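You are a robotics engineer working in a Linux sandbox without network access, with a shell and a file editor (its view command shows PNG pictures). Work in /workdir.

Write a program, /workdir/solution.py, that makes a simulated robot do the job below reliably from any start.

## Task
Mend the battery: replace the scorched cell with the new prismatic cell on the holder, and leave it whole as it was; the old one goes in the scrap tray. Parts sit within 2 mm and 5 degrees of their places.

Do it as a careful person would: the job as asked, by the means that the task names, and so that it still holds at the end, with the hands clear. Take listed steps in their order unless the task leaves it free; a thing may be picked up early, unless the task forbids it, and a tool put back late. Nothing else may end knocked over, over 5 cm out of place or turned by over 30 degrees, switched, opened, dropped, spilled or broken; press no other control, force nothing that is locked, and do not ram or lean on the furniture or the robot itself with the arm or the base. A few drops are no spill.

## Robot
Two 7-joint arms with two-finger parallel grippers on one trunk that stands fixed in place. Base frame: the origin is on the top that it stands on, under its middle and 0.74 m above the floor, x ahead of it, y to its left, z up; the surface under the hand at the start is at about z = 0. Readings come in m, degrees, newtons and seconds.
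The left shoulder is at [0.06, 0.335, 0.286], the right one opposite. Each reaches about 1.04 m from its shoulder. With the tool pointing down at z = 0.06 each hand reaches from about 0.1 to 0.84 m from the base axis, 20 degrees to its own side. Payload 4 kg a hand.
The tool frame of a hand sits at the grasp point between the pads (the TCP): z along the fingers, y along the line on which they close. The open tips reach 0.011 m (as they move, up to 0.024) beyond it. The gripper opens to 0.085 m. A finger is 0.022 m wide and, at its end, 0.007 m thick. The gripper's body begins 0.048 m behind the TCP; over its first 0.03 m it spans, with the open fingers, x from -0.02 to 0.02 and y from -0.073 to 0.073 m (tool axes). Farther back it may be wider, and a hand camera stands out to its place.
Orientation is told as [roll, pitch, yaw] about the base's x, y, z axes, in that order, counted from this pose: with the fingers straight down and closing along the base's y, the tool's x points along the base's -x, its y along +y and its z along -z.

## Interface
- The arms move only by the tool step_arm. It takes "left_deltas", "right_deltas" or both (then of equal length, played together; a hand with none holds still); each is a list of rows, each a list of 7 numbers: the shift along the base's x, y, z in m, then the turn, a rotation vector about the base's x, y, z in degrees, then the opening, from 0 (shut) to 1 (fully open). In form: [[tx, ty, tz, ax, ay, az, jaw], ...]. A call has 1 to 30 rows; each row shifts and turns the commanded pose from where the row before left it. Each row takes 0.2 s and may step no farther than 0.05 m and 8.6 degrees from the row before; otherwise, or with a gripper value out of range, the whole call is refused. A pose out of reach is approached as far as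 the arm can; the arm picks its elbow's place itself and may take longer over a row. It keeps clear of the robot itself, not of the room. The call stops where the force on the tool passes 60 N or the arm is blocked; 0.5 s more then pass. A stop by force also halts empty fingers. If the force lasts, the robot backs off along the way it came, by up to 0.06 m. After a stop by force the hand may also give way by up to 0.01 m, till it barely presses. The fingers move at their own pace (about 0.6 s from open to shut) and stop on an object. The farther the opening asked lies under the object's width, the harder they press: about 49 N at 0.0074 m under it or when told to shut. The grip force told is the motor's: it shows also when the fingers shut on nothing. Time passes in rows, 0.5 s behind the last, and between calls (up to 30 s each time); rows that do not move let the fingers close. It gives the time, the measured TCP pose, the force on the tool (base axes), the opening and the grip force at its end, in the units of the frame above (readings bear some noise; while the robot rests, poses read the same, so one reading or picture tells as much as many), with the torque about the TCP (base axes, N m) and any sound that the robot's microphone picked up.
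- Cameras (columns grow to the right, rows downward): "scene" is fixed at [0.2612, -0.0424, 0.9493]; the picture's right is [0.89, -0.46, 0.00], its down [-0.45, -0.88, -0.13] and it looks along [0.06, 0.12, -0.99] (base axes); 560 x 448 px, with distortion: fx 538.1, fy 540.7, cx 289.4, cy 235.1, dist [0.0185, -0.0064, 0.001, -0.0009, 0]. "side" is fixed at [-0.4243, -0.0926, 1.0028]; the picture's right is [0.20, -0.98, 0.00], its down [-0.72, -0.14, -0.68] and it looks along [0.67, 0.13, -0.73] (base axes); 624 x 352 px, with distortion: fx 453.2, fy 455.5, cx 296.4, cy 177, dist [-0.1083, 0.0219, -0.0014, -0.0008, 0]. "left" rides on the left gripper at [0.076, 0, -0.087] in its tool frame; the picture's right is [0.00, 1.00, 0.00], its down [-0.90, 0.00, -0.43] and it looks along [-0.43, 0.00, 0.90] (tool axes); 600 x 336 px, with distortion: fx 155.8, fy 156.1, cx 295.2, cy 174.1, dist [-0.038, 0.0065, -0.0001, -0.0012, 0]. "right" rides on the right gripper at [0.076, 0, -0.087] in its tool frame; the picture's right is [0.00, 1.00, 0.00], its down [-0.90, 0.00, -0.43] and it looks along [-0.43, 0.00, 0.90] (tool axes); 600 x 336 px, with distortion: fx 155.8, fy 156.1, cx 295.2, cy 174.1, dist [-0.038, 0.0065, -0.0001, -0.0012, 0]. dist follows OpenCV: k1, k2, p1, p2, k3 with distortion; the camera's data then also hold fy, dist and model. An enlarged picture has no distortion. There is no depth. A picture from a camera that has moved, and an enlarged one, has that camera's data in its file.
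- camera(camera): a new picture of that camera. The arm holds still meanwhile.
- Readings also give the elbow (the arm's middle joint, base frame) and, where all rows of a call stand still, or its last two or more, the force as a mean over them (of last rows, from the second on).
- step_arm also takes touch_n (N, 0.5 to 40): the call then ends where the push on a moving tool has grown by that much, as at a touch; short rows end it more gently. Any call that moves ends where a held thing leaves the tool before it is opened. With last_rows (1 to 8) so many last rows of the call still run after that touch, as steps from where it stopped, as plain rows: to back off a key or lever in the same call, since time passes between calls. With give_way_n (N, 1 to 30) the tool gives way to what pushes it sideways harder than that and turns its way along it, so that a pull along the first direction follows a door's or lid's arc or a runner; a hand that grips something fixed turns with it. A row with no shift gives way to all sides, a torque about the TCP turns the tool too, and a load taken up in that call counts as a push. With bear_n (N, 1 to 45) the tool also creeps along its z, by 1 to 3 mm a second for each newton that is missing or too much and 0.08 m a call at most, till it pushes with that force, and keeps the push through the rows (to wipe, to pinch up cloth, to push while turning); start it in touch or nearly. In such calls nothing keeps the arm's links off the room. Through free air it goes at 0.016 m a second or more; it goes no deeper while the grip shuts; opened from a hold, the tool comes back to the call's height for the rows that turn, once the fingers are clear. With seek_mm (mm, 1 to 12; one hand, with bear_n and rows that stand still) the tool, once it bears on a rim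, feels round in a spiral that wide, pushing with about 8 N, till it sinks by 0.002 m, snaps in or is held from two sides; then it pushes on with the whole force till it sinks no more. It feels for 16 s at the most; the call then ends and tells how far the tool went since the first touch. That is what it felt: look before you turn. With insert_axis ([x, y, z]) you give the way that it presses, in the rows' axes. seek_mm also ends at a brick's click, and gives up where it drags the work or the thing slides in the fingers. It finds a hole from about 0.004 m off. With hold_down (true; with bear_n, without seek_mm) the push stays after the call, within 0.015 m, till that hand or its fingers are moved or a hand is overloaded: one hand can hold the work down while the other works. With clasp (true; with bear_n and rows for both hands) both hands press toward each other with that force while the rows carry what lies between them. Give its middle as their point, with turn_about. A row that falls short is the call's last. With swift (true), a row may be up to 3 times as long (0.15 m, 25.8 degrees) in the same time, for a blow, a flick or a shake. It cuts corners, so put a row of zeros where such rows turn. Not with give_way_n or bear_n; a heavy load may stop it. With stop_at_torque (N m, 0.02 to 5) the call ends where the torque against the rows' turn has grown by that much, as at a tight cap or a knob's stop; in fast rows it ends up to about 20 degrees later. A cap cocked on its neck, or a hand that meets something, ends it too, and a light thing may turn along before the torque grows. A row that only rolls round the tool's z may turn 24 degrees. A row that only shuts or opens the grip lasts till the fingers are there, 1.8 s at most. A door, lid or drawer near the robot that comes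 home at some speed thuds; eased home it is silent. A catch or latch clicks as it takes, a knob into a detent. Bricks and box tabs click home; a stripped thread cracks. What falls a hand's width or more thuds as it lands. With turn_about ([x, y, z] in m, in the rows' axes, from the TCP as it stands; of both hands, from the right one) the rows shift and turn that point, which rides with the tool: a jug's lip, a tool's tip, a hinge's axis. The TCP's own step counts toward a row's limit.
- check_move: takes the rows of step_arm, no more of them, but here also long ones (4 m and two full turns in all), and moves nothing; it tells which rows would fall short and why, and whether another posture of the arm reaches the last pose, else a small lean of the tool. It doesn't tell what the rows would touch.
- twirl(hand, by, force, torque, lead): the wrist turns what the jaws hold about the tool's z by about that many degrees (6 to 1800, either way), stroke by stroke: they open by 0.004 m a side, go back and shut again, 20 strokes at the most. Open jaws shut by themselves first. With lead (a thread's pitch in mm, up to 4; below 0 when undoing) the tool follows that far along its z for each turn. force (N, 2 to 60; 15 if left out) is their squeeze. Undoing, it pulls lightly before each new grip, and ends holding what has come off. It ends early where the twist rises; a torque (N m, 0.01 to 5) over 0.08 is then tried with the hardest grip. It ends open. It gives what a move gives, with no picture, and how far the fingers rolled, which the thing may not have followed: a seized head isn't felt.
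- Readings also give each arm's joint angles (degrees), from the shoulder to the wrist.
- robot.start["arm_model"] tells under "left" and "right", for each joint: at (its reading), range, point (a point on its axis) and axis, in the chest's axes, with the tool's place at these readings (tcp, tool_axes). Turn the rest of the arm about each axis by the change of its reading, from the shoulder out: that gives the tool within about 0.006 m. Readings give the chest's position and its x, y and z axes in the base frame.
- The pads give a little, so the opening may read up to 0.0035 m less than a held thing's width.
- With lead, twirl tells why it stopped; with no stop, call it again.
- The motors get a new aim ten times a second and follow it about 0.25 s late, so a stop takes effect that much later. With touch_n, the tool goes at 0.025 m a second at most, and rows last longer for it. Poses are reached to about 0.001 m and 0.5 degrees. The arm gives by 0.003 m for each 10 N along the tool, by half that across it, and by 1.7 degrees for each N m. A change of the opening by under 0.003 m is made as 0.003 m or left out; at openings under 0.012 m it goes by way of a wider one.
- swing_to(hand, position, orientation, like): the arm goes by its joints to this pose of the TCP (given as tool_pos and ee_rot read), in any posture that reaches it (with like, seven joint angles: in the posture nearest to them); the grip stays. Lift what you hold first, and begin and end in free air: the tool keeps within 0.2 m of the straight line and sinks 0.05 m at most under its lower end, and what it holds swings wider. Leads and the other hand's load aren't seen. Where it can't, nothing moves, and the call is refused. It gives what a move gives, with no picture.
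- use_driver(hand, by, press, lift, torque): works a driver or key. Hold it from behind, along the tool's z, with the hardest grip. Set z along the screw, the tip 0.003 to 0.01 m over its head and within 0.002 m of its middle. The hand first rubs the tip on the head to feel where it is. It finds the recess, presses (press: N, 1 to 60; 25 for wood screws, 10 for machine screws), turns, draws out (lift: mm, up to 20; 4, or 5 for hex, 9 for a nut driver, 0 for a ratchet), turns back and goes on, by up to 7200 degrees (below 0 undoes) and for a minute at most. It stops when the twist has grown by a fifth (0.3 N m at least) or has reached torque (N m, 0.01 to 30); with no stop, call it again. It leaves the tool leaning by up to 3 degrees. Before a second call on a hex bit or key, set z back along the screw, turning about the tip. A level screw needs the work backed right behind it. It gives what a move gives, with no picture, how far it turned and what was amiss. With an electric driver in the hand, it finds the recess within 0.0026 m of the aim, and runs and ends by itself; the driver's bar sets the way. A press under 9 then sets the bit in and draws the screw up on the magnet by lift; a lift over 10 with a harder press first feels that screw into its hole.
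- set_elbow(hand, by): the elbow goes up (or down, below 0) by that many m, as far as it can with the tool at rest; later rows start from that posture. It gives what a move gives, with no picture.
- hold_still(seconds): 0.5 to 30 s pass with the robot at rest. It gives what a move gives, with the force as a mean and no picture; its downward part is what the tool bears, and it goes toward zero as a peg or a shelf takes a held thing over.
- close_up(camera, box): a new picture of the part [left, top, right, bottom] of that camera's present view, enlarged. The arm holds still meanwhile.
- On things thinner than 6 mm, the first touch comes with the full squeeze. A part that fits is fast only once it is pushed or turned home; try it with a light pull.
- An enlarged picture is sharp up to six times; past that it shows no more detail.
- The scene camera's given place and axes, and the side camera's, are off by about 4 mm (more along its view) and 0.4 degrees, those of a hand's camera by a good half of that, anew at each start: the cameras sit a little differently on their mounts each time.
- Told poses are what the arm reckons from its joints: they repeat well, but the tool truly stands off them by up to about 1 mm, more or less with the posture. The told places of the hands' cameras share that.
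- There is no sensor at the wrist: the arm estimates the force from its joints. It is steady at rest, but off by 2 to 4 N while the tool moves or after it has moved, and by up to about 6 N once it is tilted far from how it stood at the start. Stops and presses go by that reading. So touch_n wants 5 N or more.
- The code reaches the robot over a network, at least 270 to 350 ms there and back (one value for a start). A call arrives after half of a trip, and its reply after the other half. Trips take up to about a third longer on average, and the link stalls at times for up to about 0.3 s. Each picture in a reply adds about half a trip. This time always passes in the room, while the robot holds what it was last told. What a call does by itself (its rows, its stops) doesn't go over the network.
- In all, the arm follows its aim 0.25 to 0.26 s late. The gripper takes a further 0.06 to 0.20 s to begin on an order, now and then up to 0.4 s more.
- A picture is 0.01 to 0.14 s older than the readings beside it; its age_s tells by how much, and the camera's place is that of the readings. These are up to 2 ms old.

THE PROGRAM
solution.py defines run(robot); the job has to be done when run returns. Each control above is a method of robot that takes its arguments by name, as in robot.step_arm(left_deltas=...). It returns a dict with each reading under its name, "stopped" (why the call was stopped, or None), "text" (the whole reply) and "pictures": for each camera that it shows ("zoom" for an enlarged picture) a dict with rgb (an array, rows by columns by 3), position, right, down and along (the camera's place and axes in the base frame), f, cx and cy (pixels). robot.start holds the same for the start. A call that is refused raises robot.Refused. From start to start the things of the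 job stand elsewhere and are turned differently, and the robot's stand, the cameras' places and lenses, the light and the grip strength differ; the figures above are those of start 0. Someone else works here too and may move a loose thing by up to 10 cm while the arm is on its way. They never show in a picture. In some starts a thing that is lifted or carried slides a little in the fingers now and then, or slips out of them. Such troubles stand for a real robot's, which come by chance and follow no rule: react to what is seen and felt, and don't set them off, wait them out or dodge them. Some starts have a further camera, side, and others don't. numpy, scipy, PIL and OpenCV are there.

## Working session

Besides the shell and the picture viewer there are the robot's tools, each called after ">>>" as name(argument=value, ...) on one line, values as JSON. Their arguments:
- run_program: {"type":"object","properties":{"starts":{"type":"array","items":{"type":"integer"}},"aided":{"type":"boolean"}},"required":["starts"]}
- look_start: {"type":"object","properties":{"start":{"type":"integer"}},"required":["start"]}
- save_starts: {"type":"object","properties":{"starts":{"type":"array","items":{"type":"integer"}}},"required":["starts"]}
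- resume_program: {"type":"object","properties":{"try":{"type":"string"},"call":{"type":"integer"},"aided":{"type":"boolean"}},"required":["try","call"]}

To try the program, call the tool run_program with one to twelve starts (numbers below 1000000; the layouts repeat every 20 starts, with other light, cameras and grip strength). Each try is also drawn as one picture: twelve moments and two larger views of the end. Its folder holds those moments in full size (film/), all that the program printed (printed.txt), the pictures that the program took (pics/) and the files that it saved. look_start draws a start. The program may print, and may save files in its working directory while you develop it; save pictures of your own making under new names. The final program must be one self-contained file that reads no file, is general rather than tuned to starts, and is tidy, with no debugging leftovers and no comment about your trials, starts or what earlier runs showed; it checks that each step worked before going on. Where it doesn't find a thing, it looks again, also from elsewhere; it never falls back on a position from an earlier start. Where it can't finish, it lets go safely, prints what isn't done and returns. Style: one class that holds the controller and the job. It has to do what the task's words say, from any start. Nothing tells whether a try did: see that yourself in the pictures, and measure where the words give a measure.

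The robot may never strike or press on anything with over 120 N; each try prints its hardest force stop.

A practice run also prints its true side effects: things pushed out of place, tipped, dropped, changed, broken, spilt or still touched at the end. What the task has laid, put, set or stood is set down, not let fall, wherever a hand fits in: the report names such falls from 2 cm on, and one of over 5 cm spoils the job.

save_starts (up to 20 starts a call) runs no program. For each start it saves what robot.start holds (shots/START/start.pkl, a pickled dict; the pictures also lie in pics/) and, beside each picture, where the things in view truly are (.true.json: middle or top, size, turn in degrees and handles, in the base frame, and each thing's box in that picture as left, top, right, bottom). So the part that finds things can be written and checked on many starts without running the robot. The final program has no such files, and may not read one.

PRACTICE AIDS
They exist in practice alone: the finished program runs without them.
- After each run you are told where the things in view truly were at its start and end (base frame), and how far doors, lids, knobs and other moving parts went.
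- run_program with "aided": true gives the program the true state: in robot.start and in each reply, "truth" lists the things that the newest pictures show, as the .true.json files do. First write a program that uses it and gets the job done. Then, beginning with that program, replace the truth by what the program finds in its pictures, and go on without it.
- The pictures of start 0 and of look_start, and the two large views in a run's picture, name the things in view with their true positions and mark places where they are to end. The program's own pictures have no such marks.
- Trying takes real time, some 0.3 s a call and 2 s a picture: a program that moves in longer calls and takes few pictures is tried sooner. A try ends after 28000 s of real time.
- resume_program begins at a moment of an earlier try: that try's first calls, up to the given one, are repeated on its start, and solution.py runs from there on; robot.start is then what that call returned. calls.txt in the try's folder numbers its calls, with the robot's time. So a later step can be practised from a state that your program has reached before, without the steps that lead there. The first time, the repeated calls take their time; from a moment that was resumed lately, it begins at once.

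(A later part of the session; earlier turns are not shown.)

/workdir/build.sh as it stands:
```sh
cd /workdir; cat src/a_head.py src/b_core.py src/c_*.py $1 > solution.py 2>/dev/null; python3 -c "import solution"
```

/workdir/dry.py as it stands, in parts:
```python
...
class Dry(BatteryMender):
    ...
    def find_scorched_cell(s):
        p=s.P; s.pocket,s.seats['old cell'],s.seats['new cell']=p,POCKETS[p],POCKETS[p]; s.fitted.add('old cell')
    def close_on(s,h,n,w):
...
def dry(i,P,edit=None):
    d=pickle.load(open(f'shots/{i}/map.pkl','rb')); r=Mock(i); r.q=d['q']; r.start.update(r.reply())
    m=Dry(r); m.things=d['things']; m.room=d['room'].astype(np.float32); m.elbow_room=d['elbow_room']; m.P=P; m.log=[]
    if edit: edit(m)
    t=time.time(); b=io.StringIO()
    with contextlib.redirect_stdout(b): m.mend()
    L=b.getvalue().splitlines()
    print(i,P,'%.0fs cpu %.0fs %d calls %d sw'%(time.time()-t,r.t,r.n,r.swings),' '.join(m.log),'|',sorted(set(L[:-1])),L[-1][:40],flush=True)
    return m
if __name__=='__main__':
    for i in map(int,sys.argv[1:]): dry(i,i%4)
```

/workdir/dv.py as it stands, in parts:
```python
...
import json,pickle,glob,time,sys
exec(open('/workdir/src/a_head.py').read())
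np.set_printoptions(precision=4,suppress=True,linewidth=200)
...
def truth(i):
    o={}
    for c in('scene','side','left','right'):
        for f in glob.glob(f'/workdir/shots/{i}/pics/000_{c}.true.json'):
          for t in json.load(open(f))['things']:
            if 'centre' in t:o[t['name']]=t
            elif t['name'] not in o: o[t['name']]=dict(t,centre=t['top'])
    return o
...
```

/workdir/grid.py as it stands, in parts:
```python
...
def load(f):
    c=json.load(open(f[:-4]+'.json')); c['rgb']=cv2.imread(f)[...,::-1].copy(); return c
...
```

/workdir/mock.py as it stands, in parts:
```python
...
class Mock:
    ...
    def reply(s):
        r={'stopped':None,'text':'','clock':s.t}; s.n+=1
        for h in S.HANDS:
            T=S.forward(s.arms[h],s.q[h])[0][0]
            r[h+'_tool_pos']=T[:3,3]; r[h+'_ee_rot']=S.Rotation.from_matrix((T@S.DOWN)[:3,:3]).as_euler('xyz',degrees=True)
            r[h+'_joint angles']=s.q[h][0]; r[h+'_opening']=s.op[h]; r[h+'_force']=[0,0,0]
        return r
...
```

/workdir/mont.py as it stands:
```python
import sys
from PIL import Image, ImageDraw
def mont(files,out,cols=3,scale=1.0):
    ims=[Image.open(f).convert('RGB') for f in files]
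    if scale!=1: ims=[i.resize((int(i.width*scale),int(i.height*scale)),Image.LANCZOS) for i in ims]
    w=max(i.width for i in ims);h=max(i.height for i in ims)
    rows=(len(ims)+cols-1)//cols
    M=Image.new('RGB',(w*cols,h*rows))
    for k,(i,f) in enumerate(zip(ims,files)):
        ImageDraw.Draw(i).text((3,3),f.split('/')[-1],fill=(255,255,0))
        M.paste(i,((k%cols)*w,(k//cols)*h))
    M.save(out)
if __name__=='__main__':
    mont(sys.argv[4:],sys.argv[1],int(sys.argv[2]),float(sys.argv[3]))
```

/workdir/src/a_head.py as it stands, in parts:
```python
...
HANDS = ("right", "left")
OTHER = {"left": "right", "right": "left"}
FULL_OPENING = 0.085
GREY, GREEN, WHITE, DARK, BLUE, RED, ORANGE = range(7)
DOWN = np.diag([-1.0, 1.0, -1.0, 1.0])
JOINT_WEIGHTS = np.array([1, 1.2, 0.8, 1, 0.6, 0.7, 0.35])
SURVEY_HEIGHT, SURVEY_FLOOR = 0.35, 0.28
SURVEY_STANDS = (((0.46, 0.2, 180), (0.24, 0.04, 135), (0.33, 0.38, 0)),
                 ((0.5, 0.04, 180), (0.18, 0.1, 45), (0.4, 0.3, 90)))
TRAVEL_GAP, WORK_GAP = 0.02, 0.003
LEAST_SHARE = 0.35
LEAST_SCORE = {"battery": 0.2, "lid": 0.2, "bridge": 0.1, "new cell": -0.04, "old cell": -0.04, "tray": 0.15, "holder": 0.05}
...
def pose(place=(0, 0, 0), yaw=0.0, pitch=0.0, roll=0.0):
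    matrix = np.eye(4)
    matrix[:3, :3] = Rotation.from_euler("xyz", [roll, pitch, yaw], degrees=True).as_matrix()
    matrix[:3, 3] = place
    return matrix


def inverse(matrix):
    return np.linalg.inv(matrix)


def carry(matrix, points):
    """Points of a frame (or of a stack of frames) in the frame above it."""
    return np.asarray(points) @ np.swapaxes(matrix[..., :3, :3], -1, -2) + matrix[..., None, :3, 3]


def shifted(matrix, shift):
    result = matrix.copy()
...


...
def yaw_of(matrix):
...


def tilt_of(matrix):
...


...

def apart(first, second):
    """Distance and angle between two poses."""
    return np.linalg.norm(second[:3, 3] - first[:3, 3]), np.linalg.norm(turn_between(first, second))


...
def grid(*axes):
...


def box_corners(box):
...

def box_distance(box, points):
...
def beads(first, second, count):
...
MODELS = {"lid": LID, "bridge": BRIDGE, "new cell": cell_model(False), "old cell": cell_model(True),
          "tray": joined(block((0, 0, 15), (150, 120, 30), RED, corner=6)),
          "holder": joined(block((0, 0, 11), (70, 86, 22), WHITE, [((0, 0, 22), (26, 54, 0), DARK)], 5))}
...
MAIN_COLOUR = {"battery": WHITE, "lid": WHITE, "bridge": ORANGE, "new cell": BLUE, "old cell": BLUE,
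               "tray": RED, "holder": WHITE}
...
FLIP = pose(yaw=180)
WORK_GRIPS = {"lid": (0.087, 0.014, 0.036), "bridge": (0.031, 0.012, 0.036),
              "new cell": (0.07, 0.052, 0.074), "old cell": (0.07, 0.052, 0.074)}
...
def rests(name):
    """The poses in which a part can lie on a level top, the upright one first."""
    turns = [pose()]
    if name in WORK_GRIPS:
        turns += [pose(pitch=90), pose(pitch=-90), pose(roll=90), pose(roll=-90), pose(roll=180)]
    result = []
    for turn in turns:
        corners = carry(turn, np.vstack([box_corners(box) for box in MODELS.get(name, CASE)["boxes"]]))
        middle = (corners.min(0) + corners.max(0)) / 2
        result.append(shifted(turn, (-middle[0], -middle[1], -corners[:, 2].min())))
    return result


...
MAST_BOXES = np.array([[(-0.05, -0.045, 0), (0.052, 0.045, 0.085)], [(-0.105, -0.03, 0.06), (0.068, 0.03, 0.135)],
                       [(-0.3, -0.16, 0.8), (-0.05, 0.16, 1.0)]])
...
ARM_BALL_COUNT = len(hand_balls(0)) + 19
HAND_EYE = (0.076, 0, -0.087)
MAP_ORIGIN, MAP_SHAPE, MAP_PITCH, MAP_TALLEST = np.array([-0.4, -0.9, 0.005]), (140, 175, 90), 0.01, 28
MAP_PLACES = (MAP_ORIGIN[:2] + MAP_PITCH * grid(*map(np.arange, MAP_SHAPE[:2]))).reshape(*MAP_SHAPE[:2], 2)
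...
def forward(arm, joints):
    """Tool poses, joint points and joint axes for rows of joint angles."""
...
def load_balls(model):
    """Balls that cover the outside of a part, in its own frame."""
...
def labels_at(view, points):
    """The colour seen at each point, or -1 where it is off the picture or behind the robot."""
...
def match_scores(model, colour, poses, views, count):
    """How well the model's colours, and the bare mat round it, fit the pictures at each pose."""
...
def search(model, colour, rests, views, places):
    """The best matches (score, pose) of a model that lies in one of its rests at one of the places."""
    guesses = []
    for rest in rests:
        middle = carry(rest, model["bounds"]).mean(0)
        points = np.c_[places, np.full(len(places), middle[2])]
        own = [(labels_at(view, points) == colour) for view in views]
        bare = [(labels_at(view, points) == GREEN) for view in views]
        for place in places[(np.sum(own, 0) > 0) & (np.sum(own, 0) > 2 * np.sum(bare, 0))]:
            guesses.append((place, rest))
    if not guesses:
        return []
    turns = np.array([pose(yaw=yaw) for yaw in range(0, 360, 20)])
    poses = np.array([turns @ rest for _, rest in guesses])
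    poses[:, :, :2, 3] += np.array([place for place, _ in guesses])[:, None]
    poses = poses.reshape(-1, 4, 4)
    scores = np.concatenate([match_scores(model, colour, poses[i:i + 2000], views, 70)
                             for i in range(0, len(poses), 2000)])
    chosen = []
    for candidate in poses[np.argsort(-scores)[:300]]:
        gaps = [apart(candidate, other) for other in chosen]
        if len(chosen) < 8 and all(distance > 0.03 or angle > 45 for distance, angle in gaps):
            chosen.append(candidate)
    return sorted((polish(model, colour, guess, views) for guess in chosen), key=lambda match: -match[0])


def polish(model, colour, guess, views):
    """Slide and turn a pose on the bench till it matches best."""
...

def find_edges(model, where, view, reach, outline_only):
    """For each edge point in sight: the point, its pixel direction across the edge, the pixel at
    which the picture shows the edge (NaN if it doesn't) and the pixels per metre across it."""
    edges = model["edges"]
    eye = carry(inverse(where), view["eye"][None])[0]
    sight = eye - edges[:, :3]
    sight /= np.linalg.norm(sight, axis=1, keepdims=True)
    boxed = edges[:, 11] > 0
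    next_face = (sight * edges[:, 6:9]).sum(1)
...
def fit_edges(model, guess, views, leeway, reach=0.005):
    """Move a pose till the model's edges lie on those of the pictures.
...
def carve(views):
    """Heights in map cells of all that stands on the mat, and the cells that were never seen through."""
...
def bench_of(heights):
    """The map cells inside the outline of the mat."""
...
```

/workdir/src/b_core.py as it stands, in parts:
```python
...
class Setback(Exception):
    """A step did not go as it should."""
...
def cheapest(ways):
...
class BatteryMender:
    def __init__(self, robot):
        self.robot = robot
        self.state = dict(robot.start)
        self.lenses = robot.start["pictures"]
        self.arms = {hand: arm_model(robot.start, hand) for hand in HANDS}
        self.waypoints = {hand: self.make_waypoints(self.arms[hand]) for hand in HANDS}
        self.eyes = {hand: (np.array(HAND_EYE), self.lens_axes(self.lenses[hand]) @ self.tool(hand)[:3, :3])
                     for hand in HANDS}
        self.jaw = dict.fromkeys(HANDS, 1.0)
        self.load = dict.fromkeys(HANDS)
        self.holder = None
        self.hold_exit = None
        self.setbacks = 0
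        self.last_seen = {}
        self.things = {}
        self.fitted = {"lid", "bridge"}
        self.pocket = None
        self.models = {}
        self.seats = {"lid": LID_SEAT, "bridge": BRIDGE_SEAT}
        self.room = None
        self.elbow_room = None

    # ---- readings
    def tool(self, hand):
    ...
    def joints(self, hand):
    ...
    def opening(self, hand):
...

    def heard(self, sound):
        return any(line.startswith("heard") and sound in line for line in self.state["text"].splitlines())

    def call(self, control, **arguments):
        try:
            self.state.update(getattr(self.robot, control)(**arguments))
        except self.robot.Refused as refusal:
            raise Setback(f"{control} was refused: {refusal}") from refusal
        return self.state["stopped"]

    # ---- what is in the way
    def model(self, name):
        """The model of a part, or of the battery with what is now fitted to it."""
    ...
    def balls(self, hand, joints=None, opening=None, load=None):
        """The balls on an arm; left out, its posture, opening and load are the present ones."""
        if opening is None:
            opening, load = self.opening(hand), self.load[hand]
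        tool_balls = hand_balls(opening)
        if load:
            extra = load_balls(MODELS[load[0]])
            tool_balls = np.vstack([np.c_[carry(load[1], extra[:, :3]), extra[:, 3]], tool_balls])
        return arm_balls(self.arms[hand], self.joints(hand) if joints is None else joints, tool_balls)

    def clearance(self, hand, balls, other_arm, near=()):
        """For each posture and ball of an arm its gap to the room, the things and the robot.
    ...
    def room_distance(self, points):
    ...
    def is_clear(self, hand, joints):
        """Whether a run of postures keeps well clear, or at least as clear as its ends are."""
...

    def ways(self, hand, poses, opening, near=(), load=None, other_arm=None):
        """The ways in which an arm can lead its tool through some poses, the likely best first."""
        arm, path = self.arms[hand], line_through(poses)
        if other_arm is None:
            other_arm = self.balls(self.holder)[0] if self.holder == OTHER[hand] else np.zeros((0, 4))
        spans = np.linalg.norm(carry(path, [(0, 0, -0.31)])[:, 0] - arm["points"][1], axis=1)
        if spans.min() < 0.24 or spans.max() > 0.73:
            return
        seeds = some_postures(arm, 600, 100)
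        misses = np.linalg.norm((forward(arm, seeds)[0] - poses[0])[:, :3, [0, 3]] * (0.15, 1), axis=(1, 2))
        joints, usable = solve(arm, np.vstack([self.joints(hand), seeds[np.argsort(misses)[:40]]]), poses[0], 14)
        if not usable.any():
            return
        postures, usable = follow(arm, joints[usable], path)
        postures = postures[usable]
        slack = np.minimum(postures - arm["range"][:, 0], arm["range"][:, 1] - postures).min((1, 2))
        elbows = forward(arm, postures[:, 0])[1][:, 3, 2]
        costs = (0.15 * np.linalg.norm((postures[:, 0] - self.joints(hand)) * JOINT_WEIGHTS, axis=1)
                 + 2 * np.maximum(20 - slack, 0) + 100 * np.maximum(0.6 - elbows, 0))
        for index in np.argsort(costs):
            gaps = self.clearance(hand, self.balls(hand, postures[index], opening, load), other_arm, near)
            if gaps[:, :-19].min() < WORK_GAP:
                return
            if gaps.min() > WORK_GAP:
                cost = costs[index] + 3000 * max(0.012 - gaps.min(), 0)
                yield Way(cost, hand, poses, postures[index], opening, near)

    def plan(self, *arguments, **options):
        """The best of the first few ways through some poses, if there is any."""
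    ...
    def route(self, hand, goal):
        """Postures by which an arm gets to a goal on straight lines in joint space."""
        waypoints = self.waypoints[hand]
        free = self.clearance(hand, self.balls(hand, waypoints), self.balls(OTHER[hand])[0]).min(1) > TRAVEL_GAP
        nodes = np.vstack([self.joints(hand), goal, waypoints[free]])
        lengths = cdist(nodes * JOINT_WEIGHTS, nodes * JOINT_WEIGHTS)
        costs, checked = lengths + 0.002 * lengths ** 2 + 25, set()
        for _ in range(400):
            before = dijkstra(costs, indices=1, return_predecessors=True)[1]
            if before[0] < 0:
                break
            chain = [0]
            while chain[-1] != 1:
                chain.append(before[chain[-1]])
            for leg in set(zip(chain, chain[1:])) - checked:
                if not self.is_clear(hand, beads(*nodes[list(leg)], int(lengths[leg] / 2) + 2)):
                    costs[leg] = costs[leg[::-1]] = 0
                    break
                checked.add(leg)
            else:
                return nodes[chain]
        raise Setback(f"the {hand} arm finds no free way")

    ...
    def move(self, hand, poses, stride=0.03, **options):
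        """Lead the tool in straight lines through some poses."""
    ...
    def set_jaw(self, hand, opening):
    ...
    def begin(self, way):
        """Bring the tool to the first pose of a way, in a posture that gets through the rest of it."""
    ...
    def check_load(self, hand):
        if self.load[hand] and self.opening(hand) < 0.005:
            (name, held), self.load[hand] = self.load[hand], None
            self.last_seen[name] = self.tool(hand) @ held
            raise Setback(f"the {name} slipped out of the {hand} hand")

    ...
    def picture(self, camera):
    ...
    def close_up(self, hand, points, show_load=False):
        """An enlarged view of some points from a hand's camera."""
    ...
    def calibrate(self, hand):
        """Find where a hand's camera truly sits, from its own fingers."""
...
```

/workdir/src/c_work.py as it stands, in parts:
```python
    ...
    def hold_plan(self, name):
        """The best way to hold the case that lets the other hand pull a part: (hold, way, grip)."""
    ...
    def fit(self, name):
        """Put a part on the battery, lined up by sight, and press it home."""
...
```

```bash
cd /workdir; grep -h -B3 -A6 Setback runs/017_start4/printed.txt | grep -v "  z " | cut -c1-200; for i in 6 7 10 19; do grep -H -A2 Setback runs/017_start$i/printed.txt | cut -c1-200; done; grep -h "look" runs/017_start*/printed.txt | awk '{for(i=1;i<=NF;i++) if($i=="moved" && $(i+1)>5) print}' | cut -c1-150; sed -n 100,107p runs/017_start11/calls.txt | cut -c1-300; ls runs/017_start11/pics | sed -n 20,36p
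```

```text
[70 141s] == take_off bridge  
[100 193s] find_again battery (array([254., -56.,   0.]), np.float64(1.2074182697257333e-06), ['battery case d[-2. -4. -0.] yaw-7.0 tilt0.0/0.0', 'scorched cell d[  8.   6. -17.] yaw-7.0 tilt0.0/0.0']
[100 193s] look right battery [0.44] moved 5.3 ['battery case d[-2. -4. -0.] yaw-7.0 tilt0.0/0.0', 'scorched cell d[  8.   6. -17.] yaw-7.0 tilt0.0/0.0']
Setback: the battery was not where it had been
[106 209s] look right battery [0.68] moved 4.8 ['battery case d[-0.5  0.5 -0.4] yaw0.1 tilt0.0/0.0']
[112 219s] close right bridge 11.9 lean 1 [-0.3  1.6  0.7] 43.9
[113 221s]     step_arm   ['heard: pop']
[123 250s] load right bridge [0.92, 0.78, 0.76, 0.55] slid [-0.4 -0.   0.3] [0.  0.3 0. ] ['contact bridge d[-0.2 -0.1 -0.2] yaw0.1 tilt0.5/0.0']
[125 255s]     step_arm stopped: stopped in row 6 (right hand): the force on the tool changed by as much as was asked; the commanded pose now l []
--
[195 414s] == fit bridge  
[199 423s] look right bridge [1.0] moved 0.5 ['contact bridge d[ 0.2 -0.  -0.2] yaw0.0 tilt0.0/0.0']
[206 435s] close right bridge 36.0 lean 0 [-0.2  0.7 -0.4] 0.2
Setback: the right hand did not get hold of the bridge
[213 440s] find_again bridge (array([ 268., -334.,    0.]), np.float64(0.0), ['contact bridge d[-2.  0.  0.] yaw-2.0 tilt0.0/0.0'])
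[213 440s] look right bridge [0.03] moved 97.8 ['contact bridge d[-2.  0.  0.] yaw-2.0 tilt0.0/0.0']
Setback: the bridge was not where it had been
[227 471s] look left bridge [0.89] moved 2.0 ['contact bridge d[-0.  -0.2  0.2] yaw0.4 tilt0.0/0.0']
[233 481s] close left bridge 11.9 lean 0 [ 0.2 -0.7  0.7] 44.1
[236 487s] look left battery [0.6] moved 1.0 ['battery case d[ 0.4 -0.9 -0.7] yaw-0.1 tilt0.0/0.0']
[238 490s] load left bridge [0.91, 0.92, 0.74, 0.75] slid [-0.2 -0.  -0.3] [ 0.   0.5 -0. ] ['contact bridge d[ 0.3 -0.6 -0.1] yaw-0.2 tilt0.3/0.0']
[242 498s]     step_arm stopped: stopped in row 14 (left hand): the force on the tool changed by as much as was asked; the commanded pose now l []
runs/017_start7/printed.txt:Setback: the bridge was not where it had been
runs/017_start7/printed.txt-[161 323s] look right bridge [0.98] moved 3.1 ['contact bridge d[-0.2  0.  -0.2] yaw0.4 tilt0.0/0.0']
runs/017_start7/printed.txt-[167 333s] close right bridge 12.0 lean 0 [ 0.  -0.3 -2. ] 47.9
runs/017_start10/printed.txt:Setback: the bridge was not where it had been
runs/017_start10/printed.txt-[176 351s] look right bridge [0.94] moved 1.8 ['contact bridge d[-0.6  0.3 -0.9] yaw0.5 tilt0.0/0.0']
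runs/017_start10/printed.txt-[182 361s] close right bridge 11.8 lean 0 [-2.7  0.3  0.8] 52.0
[64 127s] look right lid [0.59] moved 8.2 ['battery case lid d[-8.5 -3.3 -0.1] yaw-0.3 tilt0.0/0.0']
[172 342s] look right bridge [0.07] moved 54.9 ['contact bridge d[ 1.  0. -0.] yaw-1.0 tilt0.0/0.0']
[203 396s] look right lid [0.83] moved 8.8 ['battery case lid d[-0.4 -0.1 -0.8] yaw-0.2 tilt0.0/0.0']
[100 193s] look right battery [0.44] moved 5.3 ['battery case d[-2. -4. -0.] yaw-7.0 tilt0.0/0.0', 'scorched cell d[  8.   6. -17.] yaw-7.0 tilt0.0/0.
[213 440s] look right bridge [0.03] moved 97.8 ['contact bridge d[-2.  0.  0.] yaw-2.0 tilt0.0/0.0']
[157 314s] look right bridge [0.03] moved 89.9 ['contact bridge d[-1. -3.  0.] yaw1.0 tilt0.0/0.0']
100 187.6 s step_arm
101 188.8 s step_arm
102 190.9 s step_arm
103 193.1 s step_arm
104 194.7 s step_arm
105 195.9 s step_arm
106 198.4 s step_arm
107 200.8 s step_arm
012_zoom.png
015_zoom.json
015_zoom.png
016_left.json
016_left.png
019_right.json
019_right.png
024_right.json
024_right.png
027_right.json
027_right.png
033_left.json
033_left.png
036_left.json
036_left.png
039_left.json
039_left.png
```

```bash
cd /workdir && python3 - <<'E'
p='dry.py'; s=open(p).read()
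s=s.replace("    if edit: edit(m)\n","    from dv import truth\n    if abs((yaw_of(m.things['battery'])-truth(i)['battery case']['yaw']+180)%360-180)>90: m.things['battery']=m.things['battery']@FLIP\n    if edit: edit(m)\n")
s=s.replace("dry(i,i%4)","dry(i,2)")
open(p,'w').write(s)
E
sh build.sh; cat > t.py <<'E'
from dry import *
import dry as DR, sys
class D2(Dry):
    def route(s,hand,goal):
        try: return super().route(hand,goal)
        except Setback:
            ob=s.balls(OTHER[hand])[0]
            w=s.waypoints[hand]; free=s.clearance(hand,s.balls(hand,w),ob).min(1)>TRAVEL_GAP
            ends=np.vstack([s.joints(hand),goal]); g=s.clearance(hand,s.balls(hand,ends),ob)
            T=forward(s.arms[hand],ends)[0]
            print(hand,'load',s.load[hand] and s.load[hand][0],'holder',s.holder,'free',free.sum(),len(w),'gaps',g.min(1).round(4),g.argmin(1)-g.shape[1],'\n',ends.round(),T[:,:3,3].round(2),s.tool(OTHER[hand])[:3,3].round(2),file=sys.stderr)
            for e in ends: print('  links',sum(s.is_clear(hand,beads(e,x,int(np.linalg.norm((e-x)*JOINT_WEIGHTS)/2)+2)) for x in w[free]),file=sys.stderr)
            raise KeyboardInterrupt
DR.Dry=D2
for i in map(int,sys.argv[1:]):
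    try: DR.dry(i,2)
    except KeyboardInterrupt: pass
E
OMP_NUM_THREADS=1 python3 t.py 3 13 16
```

```text
left load lid holder right free 41 357 gaps [-0.0016  0.0204] [-101   -5] 
 [[  79.   33.    9.   78.   -5.   70. -139.]
 [  51.   52.  -22.   56.   18.   75. -140.]] [[ 0.21 -0.17  0.22]
 [ 0.37 -0.21  0.16]] [ 0.23 -0.12  0.02]
  links 0
  links 8
right load lid holder left free 58 357 gaps [-0.0044  0.0329] [-101  -47] 
 [[ 109.   49.  117.  123.  -42.   86. -103.]
 [  39.   58.  -17.   41.   15.   82. -116.]] [[ 0.26 -0.14  0.22]
 [ 0.54  0.13  0.16]] [ 0.29 -0.09  0.02]
  links 16
  links 0
left load None holder None free 67 357 gaps [0.0149 0.09  ] [-16 -25] 
 [[ 90.  50.  20.  89.  10.  72.  38.]
 [ 25.  -3.  55.  81.   2. 101. 149.]] [[ 0.25 -0.02  0.09]
 [ 0.32  0.49  0.46]] [0.3  0.08 0.17]
  links 0
  links 51
```

```bash
cd /workdir && cat > t.py <<'E'
from dry import *
from dv import truth
import sys
for i in map(int,sys.argv[1:]):
    d=pickle.load(open(f'shots/{i}/map.pkl','rb')); r=Mock(i); r.q=d['q']; r.start.update(r.reply())
    s=Dry(r); s.things=d['things']; s.room=d['room'].astype(np.float32); s.elbow_room=d['elbow_room']
    B=s.things['battery']; print(i)
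    lb=load_balls(s.model('battery')); t=time.time()
    for nocell in (0,1):
      if nocell: del s.things['new cell']
      s.things['battery']=B; p=s.hold_plan('lid'); print(' cell moved' if nocell else ' as is',p and (p[0].hand,round(p[0].cost+p[1].cost)))
      out=[]
      for x,y,yaw in grid([-.03,-.015,0,.015,.03],[-.03,-.015,0,.015,.03],[-22,-11,0,11,22]):
        if np.hypot(x,y)>.036: continue
        M=shifted(B@pose(yaw=yaw),(x,y,0)); c=carry(M,lb[:,:3])
        g=min([s.room_distance(c).min()]+[box_distance(b,c).min() for b in MAST_BOXES]+[box_distance(s.model(n)['bounds'],carry(inverse(w),c)).min() for n,w in s.things.items() if n!='battery'])-.012
        if g<.004: continue
        s.things['battery']=M; p=s.hold_plan('lid')
        if p: out.append('%d,%d,%d:%s%d'%(x*1000,y*1000,yaw,p[0].hand[0],p[0].cost+p[1].cost))
      print('  ',len(out),' '.join(out[:30]),'%.0fs'%(time.time()-t))
E
export OMP_NUM_THREADS=1; python3 t.py 5 > o1.txt & python3 t.py 9 18; wait; cat o1.txt
```

```text
Still running in the background as job /tmp/bash_jobs.1000/3e747fc2e4fb (pid 4086).
```

```bash
cd /workdir; J=/tmp/bash_jobs.1000/3e747fc2e4fb; cat $J/stdout $J/stderr; cat $J/rc; cat o1.txt; ps aux | grep t.py | head
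```

```text
9
 as is None
   75 -30,-15,-22:l61 -30,-15,-11:l97 -30,-15,0:r88 -30,-15,11:r63 -30,0,-22:l59 -30,0,-11:l95 -30,0,11:r122 -30,15,-22:l56 -30,15,0:r116 -15,-30,-22:l60 -15,-30,-11:l76 -15,-30,11:r59 -15,-30,22:r77 -15,-15,-22:l53 -15,-15,-11:l74 -15,-15,11:r80 -15,-15,22:r71 -15,0,-22:l51 -15,0,-11:l72 -15,0,11:r95 -15,15,-22:l48 -15,15,-11:l69 -15,15,11:r115 -15,30,-22:l49 -15,30,-11:l71 0,-30,-22:l54 0,-30,-11:l68 0,-30,0:l108 0,-30,11:r50 0,-15,-22:l44 326s
 cell moved None
   83 -30,-15,-22:l61 -30,-15,-11:l97 -30,-15,0:r88 -30,-15,11:r63 -30,0,-22:l59 -30,0,-11:l95 -30,0,11:r122 -30,15,-22:l56 -30,15,0:r116 -15,-30,-22:l60 -15,-30,-11:l76 -15,-30,11:r59 -15,-30,22:r77 -15,-15,-22:l53 -15,-15,-11:l74 -15,-15,11:r80 -15,-15,22:r71 -15,0,-22:l51 -15,0,-11:l72 -15,0,11:r95 -15,0,22:r98 -15,15,-22:l48 -15,15,-11:l69 -15,15,11:r115 -15,15,22:r100 -15,30,-22:l49 -15,30,-11:l71 0,-30,-22:l54 0,-30,-11:l68 0,-30,0:l108 681s
18
 as is None
   35 -30,-15,-22:r71 -30,0,-22:r84 -30,15,-22:r116 -15,-30,-22:r65 -15,-15,-22:r80 -15,-15,-11:l84 -15,15,0:l91 -15,30,0:l87 0,-30,-22:r85 0,-15,-22:l82 0,-15,-11:l77 0,-15,22:l107 0,0,-22:l98 0,0,-11:l79 0,15,0:l79 0,30,0:l67 15,-30,-22:l72 15,-15,-22:l79 15,-15,-11:l87 15,-15,22:l107 15,0,-22:l67 15,0,-11:l67 15,15,-22:r89 15,15,-11:l87 15,15,0:l77 15,30,0:l62 30,-15,-22:l65 30,-15,-11:l66 30,-15,22:l103 30,0,-22:l80 39s
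 cell moved ('left', 74)
   87 -30,-15,-22:r71 -30,-15,-11:l108 -30,-15,0:l90 -30,-15,11:l91 -30,0,-22:r84 -30,0,0:l85 -30,0,11:l85 -30,0,22:l90 -30,15,-22:r116 -30,15,0:l91 -30,15,11:l81 -30,15,22:l84 -15,-30,-22:r65 -15,-30,-11:l107 -15,-30,0:l87 -15,-30,11:l92 -15,-15,-22:r80 -15,-15,-11:l81 -15,-15,0:l82 -15,-15,11:l84 -15,-15,22:l106 -15,0,0:l79 -15,0,11:l80 -15,0,22:l85 -15,15,0:l89 -15,15,11:l77 -15,15,22:l79 -15,30,0:l87 -15,30,11:l73 -15,30,22:l75 102s
5
 as is None
   9 -15,-30,11:l117 -15,-30,22:l112 0,-30,22:r95 0,-15,22:r92 15,-30,11:l124 15,-15,11:l131 15,-15,22:r90 30,-15,11:l130 30,-15,22:r84 20s
 cell moved None
   13 -15,-30,11:l117 -15,-30,22:l112 0,-30,22:r95 0,-15,22:r92 15,-30,11:l124 15,-15,11:l131 15,-15,22:r90 15,0,22:r75 30,-15,11:l130 30,-15,22:r84 30,0,22:r71 30,15,11:l166 30,15,22:r71 48s
0
5
 as is None
   9 -15,-30,11:l117 -15,-30,22:l112 0,-30,22:r95 0,-15,22:r92 15,-30,11:l124 15,-15,11:l131 15,-15,22:r90 30,-15,11:l130 30,-15,22:r84 20s
 cell moved None
   13 -15,-30,11:l117 -15,-30,22:l112 0,-30,22:r95 0,-15,22:r92 15,-30,11:l124 15,-15,11:l131 15,-15,22:r90 15,0,22:r75 30,-15,11:l130 30,-15,22:r84 30,0,22:r71 30,15,11:l166 30,15,22:r71 48s
agent     4294  0.0  0.0   4320  2644 ?        S    20:19   0:00 grep t.py
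```

```bash
cd /workdir && ls runs/017_start4/pics/*zoom.png | sed -n 5,12p | tr '\n' ' '; python3 mont.py v/a.png 3 0.8 $(ls runs/017_start4/pics/*zoom.png | sed -n 9,11p) $(ls runs/017_start10/pics/*zoom.png | sed -n 7,8p) $(ls runs/017_start1*/pics/*zoom.png | sed -n 13p)
```

```text
runs/017_start4/pics/056_zoom.png runs/017_start4/pics/067_zoom.png runs/017_start4/pics/085_zoom.png runs/017_start4/pics/091_zoom.png runs/017_start4/pics/097_zoom.png runs/017_start4/pics/133_zoom.png runs/017_start4/pics/153_zoom.png runs/017_start4/pics/159_zoom.png 
```

View /workdir/v/a.png

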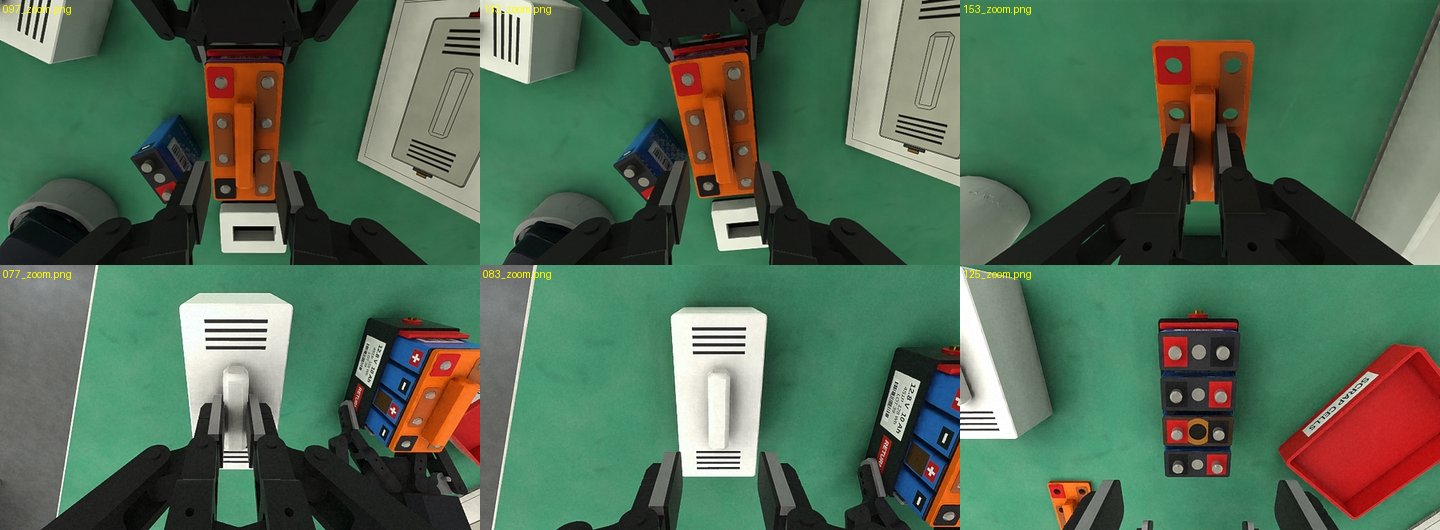

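```bash
cd /workdir && mkdir -p old && cp -r src old/src1 && python3 - <<'E'
p='src/a_head.py'; s=open(p).read()
def rep(a,b,n=1):
    global s
    assert s.count(a)>=1,a
    s=s.replace(a,b)
rep('''        turns += [pose(pitch=90), pose(pitch=-90), pose(roll=90), pose(roll=-90), pose(roll=180)]
''','''        turns += [pose(pitch=90), pose(pitch=-90), pose(roll=90), pose(roll=-90), pose(roll=180)]
    if name in ("lid", "bridge"):
        turns += [pose(roll=145), pose(roll=-145)]
''')
rep('''    """The best matches (score, pose) of a model that lies in one of its rests at one of the places."""
    guesses = []
    for rest in rests:
        middle = carry(rest, model["bounds"]).mean(0)
        points = np.c_[places, np.full(len(places), middle[2])]
''','''    """The best matches (score, pose) of a model that lies in one of its rests on one of the places."""
    guesses = []
    for rest in rests:
        points = places + (0, 0, carry(rest, model["bounds"]).mean(0)[2])
''')
rep("poses[:, :, :2, 3] += np.array","poses[:, :, :3, 3] += np.array")
rep('''def find_edges(''','''def tumble(model, colour, guess, views):
    """Move and tip a pose freely till it matches best, for a thing that leans on another."""
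    rng, middle = np.random.default_rng(0), pose(model["bounds"].mean(0))
    for reach in (0.008, 0.008, 0.006, 0.004, 0.003, 0.002, 0.001):
        changes = np.vstack([np.zeros(6), rng.normal(0, reach, (250, 6))])
        poses = guess @ middle @ np.array([pose(each[:3], *1500 * each[3:]) for each in changes]) @ inverse(middle)
        scores = match_scores(model, colour, poses, views, 300)
        guess = poses[scores.argmax()]
    return scores.max(), guess


def find_edges(''')
rep('''def apart(''','''def is_level(matrix):
    """Whether a pose lies square on one of its faces."""
    return np.abs(matrix[2, :3]).max() > 0.9995


def apart(''')
open(p,'w').write(s)

p='src/b_core.py'; s=open(p).read()
rep('''        self.setbacks = 0
''','''        self.setbacks = 0
        self.chance = np.random.default_rng(0)
        self.sounds = []
        self.nudge = np.zeros(3)
''')
rep('''        self.room = None
''','''        self.room = None
        self.bench = None
''')
rep('''    def heard(self, sound):
        return any(line.startswith("heard") and sound in line for line in self.state["text"].splitlines())
''','''    def heard(self, sound):
        return any(sound in line for line in self.sounds)
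''')
rep('''        return self.state["stopped"]
''','''        self.sounds += [line for line in self.state["text"].splitlines() if line.startswith("heard")]
        return self.state["stopped"]
''')
rep("extra = load_balls(MODELS[load[0]])","extra = load_balls(self.model(load[0]))")
rep('''        if other_arm is None:
            other_arm = self.balls(self.holder)[0] if self.holder == OTHER[hand] else np.zeros((0, 4))
''','')
rep("near=(), load=None, other_arm=None):","near=(), load=None, other_arm=NO_BALLS):")
rep('''        for index in np.argsort(costs):
''','''        tried, whim = [], 20 * min(self.setbacks, 3) * self.chance.random()
        for index in np.argsort(costs):
            if any(np.abs(postures[index, 0] - other).max() < 12 for other in tried):
                continue
            tried.append(postures[index, 0])
''')
rep("cost = costs[index] + 3000","cost = costs[index] + whim + 3000")
rep('''        waypoints = self.waypoints[hand]
        free = self.clearance(hand, self.balls(hand, waypoints), self.balls(OTHER[hand])[0]).min(1) > TRAVEL_GAP
        nodes = np.vstack([self.joints(hand), goal, waypoints[free]])
''','''        ends, arm = np.vstack([self.joints(hand), goal]), self.arms[hand]
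        nearby = self.chance.normal(ends[:, None], 8 / JOINT_WEIGHTS, (2, 50, 7)).reshape(-1, 7)
        nearby = nearby[np.all((nearby > arm["range"][:, 0] + 5) & (nearby < arm["range"][:, 1] - 5), axis=1)]
        waypoints = np.vstack([self.waypoints[hand], nearby[(nearby[:, 3] > 22) & (np.abs(nearby[:, 5]) > 12)]])
        free = self.clearance(hand, self.balls(hand, waypoints), self.balls(OTHER[hand])[0]).min(1) > TRAVEL_GAP
        nodes = np.vstack([ends, waypoints[free]])
''')
rep("for _ in range(400):","for _ in range(900):")
rep('''        if self.load[hand] and self.opening(hand) < 0.005:
            (name, held), self.load[hand] = self.load[hand], None
''','''        if self.load[hand] and "left the tool" in (self.state["stopped"] or ""):
            self.set_jaw(hand, 0)
        if self.load[hand] and self.opening(hand) < 0.004:
            (name, held), self.load[hand] = self.load[hand], None
''')
open(p,'w').write(s)
p='src/a_head.py'; s=open(p).read()
rep("HAND_EYE = (","NO_BALLS = np.zeros((0, 4))\nHAND_EYE = (")
open(p,'w').write(s)
E
cat > src/c_look.py <<'E'
    def visit(self, hands, targets):
        """Take one of some empty hands to the best of some poses; gives the hand, if any could get there."""
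        way = cheapest(self.plan(hand, [target], self.opening(hand))
                       for hand in hands if not self.load[hand] for target in targets)
        if way:
            self.begin(way)
        return way and way.hand

    def views_from(self, stands):
        """Pictures from the fixed cameras and from each empty hand at some stands (x, outward y, turn)."""
        views = []
        for (hand, side), (x, y, yaw) in itertools.product(SIDES.items(), stands):
            if self.visit([hand], [pose((x, side * y, SURVEY_HEIGHT), -side * yaw) @ DOWN]):
                views.append(self.picture(hand))
        return views + [self.picture(camera) for camera in self.lenses if camera not in HANDS]

    def find_things(self, views):
        """Look for the things of the job among all that stands on the mat; gives the heights seen."""
        heights, solid = carve(views)
        depth = ndimage.distance_transform_edt((heights > 0) & bench_of(heights)) * MAP_PITCH
        places, self.things = np.dstack([MAP_PLACES, np.zeros(heights.shape)]), {}
        unclaimed = heights < 20
        for name in ("battery", "tray", "holder", "new cell"):
            model = self.model(name)
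            size = np.ptp(model["bounds"], axis=0)
            fits = unclaimed & (depth > size[:2].min() / 2 - 0.012) & (heights * MAP_PITCH > size[2] / 2)
            found = search(model, MAIN_COLOUR[name], [pose()], views, places[fits])
            if found and found[0][0] > LEAST_SCORE[name]:
                self.things[name] = found[0][1]
                if name == "battery":
                    unclaimed &= box_distance(model["bounds"], carry(inverse(found[0][1]), places)) > 0.005
        return heights, solid

    def map_room(self, heights, solid):
        """Distances to all that is neither the robot nor a thing of the job; round the mat stand walls."""
        bench, places = bench_of(heights), np.dstack([MAP_PLACES, np.full(heights.shape, 0.01)])
        shoulders = np.min([np.linalg.norm(MAP_PLACES - arm["points"][0, :2], axis=2) for arm in self.arms.values()], 0)
        known = (shoulders < 0.17) | (box_distance(np.array([(-0.4, -0.08, 0), (0.1, 0.08, 1)]), places) < 0.03)
        for name, where in self.things.items():
            known |= box_distance(self.model(name)["bounds"], carry(inverse(where), places)) < 0.025
        blobs = ndimage.label((heights > 0) & ndimage.binary_erosion(bench, iterations=2) & ~known)[0]
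        foreign = (np.bincount(blobs.ravel()) > 3)[blobs] & (blobs > 0)
        levels = np.arange(MAP_SHAPE[2])
        taken = foreign[..., None] & (levels < heights[..., None])
        overhang = ndimage.maximum_filter(taken[..., :MAP_TALLEST], (17, 17, 1)) & solid
        overhang &= ndimage.binary_dilation(foreign)[..., None]
        taken[..., 13:MAP_TALLEST] |= overhang[..., 13:]
        taken[~bench & (shoulders > 0.25)] = True
        self.room = (ndimage.distance_transform_edt(~taken) * MAP_PITCH - MAP_PITCH / 2).astype(np.float32)
        self.bench = bench & ~ndimage.binary_erosion(foreign, iterations=2)
        unseen = (shoulders < 0.13) | (np.linalg.norm(MAP_PLACES, axis=2) < 0.12) | (MAP_PLACES[..., 0] < 0.02)
        self.elbow_room = ndimage.distance_transform_edt(bench & ~foreign & ~unseen) * MAP_PITCH

    def survey(self):
        """Raise the hands, calibrate their cameras and take stock of the bench."""
        views = [self.picture(camera) for camera in self.lenses if camera not in HANDS]
        for hand in HANDS:
            now = self.tool(hand)
            inward = 0.08 * (self.arms[hand]["points"][1] - now[:3, 3]) * (not self.setbacks)
            self.move(hand, [shifted(now, (*inward[:2], max(SURVEY_HEIGHT - now[2, 3], 0)))])
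            self.calibrate(hand)
            views.append(self.picture(hand))
        for stands in SURVEY_STANDS:
            views += self.views_from(stands)
            heights, solid = self.find_things(views)
            if missing := {"battery", "tray", "new cell"} - set(self.things):
                self.things = {}
            else:
                return self.map_room(heights, solid)
        raise Setback("found no " + " and no ".join(sorted(missing)))

    def where(self, name):
        return self.things["battery"] @ self.seats[name] if name in self.fitted else self.things[name]

    def middle(self, name):
        return carry(self.where(name), self.model(name)["bounds"]).mean(0)

    def neighbours(self, name, gap):
        """The other things that a loose one lies on, in or close to."""
        balls = carry(self.things[name], load_balls(self.model(name))[:, :3])
        return tuple(other for other, where in self.things.items() if other != name and box_distance(
            self.model(other)["bounds"], carry(inverse(where), balls)).min() < gap + 0.008)

    def close_up_of(self, hand, name, where, show_load=False):
        around = self.model(name)["bounds"] + [[-0.018], [0.018]]
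        return self.close_up(hand, carry(where, box_corners(around)), show_load)

    def measure(self, name, guess, view, may_lean):
        """The pose of a resting thing near a guess, in a close view; None if it isn't there."""
        model, colour = self.model(name), MAIN_COLOUR[name]
        polar = name in ("bridge", "new cell", "old cell") or (name == "battery" and self.fitted == {"bridge"})
        guesses = [guess, guess @ FLIP][:1 + (polar and tilt_of(guess) < 20)]
        starts = [max((polish(model, colour, each, [view]) for each in guesses), key=lambda match: match[0])[1], guess]
        spin = np.abs(guess[:3, :3].T)
        leeway = np.r_[spin @ (0.005, 0.005, 0.002), spin @ (0.02, 0.02, 5)]
        fits = [fit_edges(model, start, [view], leeway) for start in starts[:1 + (apart(*starts)[1] < 90)]]
        if may_lean:
            where, share = fit_edges(model, tumble(model, colour, starts[0], [view])[1], [view], [0.005] * 3 + [6] * 3)
            fits.append((where, share - 0.08))
        where, share = max(fits, key=lambda fit: fit[1])
        score = match_scores(model, colour, where[None], [view], 400)[0]
        twin = {"new cell": "old cell", "old cell": "new cell"}.get(name)
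        mistaken = twin and match_scores(MODELS[twin], colour, where[None], [view], 400)[0] > score + 0.03
        return where if share > LEAST_SHARE and score > 0 and not mistaken else None

    def sight(self, hand, name):
        """Measure a thing from where the hand is; gives the view, or None and forgets it if it isn't there."""
        guess = self.last_seen[name] = self.things[name]
        may_lean = name in WORK_GRIPS and (not is_level(guess) or bool(self.neighbours(name, 0.006)))
        view = self.close_up_of(hand, name, guess)
        where = self.measure(name, guess, view, may_lean)
        if where is None:
            del self.things[name]
            return None
        if name == "battery" and apart(where, guess)[1] > 90:
            self.seats["lid"] = FLIP @ self.seats["lid"]
        self.things[name] = where
        return view

    def look(self, hand, name):
        view = self.sight(hand, name)
        if view is None:
            raise Setback(f"the {name} is not where it was")
        return view

    def look_at_load(self, hand):
        """Measure how a part lies in the fingers, since it may have slid or turned in them."""
        name, held = self.load[hand]
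        tool, model = self.tool(hand), MODELS[name]
        view = self.close_up_of(hand, name, tool @ held, show_load=True)
        spin = np.abs(held[:3, :3].T)
        leeway = np.r_[spin @ (0.004, 0.001, 0.006), spin @ (0.3, 4, 0.3)]
        slides = [pose((x, 0, z), pitch=pitch) for x, z, pitch in
                  grid(np.arange(-0.03, 0.031, 0.005), np.arange(-0.012, 0.03, 0.004), np.arange(-40, 41, 8))]
        slid = tool @ np.array(slides) @ held
        best = np.argsort(-match_scores(model, MAIN_COLOUR[name], slid, [view], 300))[:4]
        fits = [fit_edges(model, guess, [view], leeway) for guess in (tool @ held, *slid[best])]
        where, share = max(fits, key=lambda fit: fit[1] + 0.04 * (fit is fits[0]))
        if share > LEAST_SHARE:
            self.load[hand] = name, inverse(tool) @ where
        return share > LEAST_SHARE

    def stand_over(self, name, where):
        """Bring an empty hand to where its camera has a good view down on a thing; gives the hand."""
        corners = carry(where, box_corners(self.model(name)["bounds"]))
        for height, aside in ((0.085, 0.04), (0.13, 0.03), (0.17, 0.09)):
            spot = (*corners.mean(0)[:2], corners[:, 2].max() + height)
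            stands = [pose(spot, yaw_of(where) + turn) @ pose((aside, 0, 0)) @ DOWN for turn in range(0, 360, 90)]
            if hand := self.visit(HANDS, stands[::2]) or self.visit(HANDS, stands[1::2]):
                if self.opening(hand) < 0.03:
                    self.set_jaw(hand, 0.05)
                return hand
        return None

    def look_at_battery(self):
        hand = self.stand_over("battery", self.things["battery"])
        if not hand:
            raise Setback("no hand can look at the battery")
        return hand

    def is_on_seat(self, name):
        """Whether a part that got away has dropped back on its seat, told by the bright colours of its top."""
        model, seat = MODELS[name], self.things["battery"] @ self.seats[name]
        view = self.close_up_of(self.look_at_battery(), "battery", self.things["battery"])
        if "cell" not in name:
            where = self.measure(name, seat, view, True)
            return where is not None and apart(where, seat)[0] < 0.004 and tilt_of(where) < 3
        spots = model["spots"][(model["spots"][:, 5] > 0) & (model["spots"][:, 6] == RED)]
        return np.mean(labels_at(view, carry(seat, spots[:, :3])) == RED) > 0.5

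    def resting_places(self, name, reach):
        """The points on which a lost thing may rest: on the bench, in the tray and on top of other things."""
        distances = np.linalg.norm(MAP_PLACES - self.last_seen[name][:2, 3], axis=2)
        places = np.c_[MAP_PLACES[self.bench & (distances < reach)], np.zeros(np.sum(self.bench & (distances < reach)))]
        for other, where in self.things.items():
            model = self.model(other)
            under = box_distance(model["bounds"], carry(inverse(where), places * (1, 1, 0) + (0, 0, 0.005))) < 0.004
            top = max(carry(where, box_corners(box))[:, 2].max() for box in model["boxes"] if np.ptp(box[:, 1]) > 0.04)
            places[under, 2] = 0.004 if other == "tray" else np.nan if "cell" in other else top
        return places[np.isfinite(places[:, 2]) & ((places[:, 2] == 0) | (name in WORK_GRIPS))]

    def find_again(self, name):
        """Search for a thing that has moved or fallen: first round where it was, then all over the bench."""
        views, last = [self.picture(camera) for camera in self.lenses], self.last_seen[name]
        if name in self.seats and np.linalg.norm((last - self.things["battery"])[:2, 3]) < 0.08:
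            if self.is_on_seat(name):
                return self.fitted.add(name)
            views += [self.picture(hand) for hand in HANDS]
        for stands, reach in zip(((), *SURVEY_STANDS), (0.16, 0.4, 1.0)):
            views += self.views_from(stands) if stands else []
            found = search(self.model(name), MAIN_COLOUR[name], rests(name), views, self.resting_places(name, reach))
            for guess in [guess for score, guess in found if score > LEAST_SCORE[name] - 0.1][:2]:
                self.things[name] = guess
                if not any("cell" in other for other in self.neighbours(name, -0.01)):
                    hand = self.stand_over(name, guess)
                    if hand and self.sight(hand, name):
                        return None
                    views += [self.picture(hand)] if hand else []
                self.things.pop(name, None)
                self.last_seen[name] = last
        raise Setback(f"cannot find the {name}")

E
python3 - <<'E'
p='/workdir/src/a_head.py'; s=open(p).read()
s=s.replace('OTHER = {"left"','SIDES = {"right": -1, "left": 1}\nOTHER = {"left"')
open(p,'w').write(s)
E
```

```text
(no output)
```

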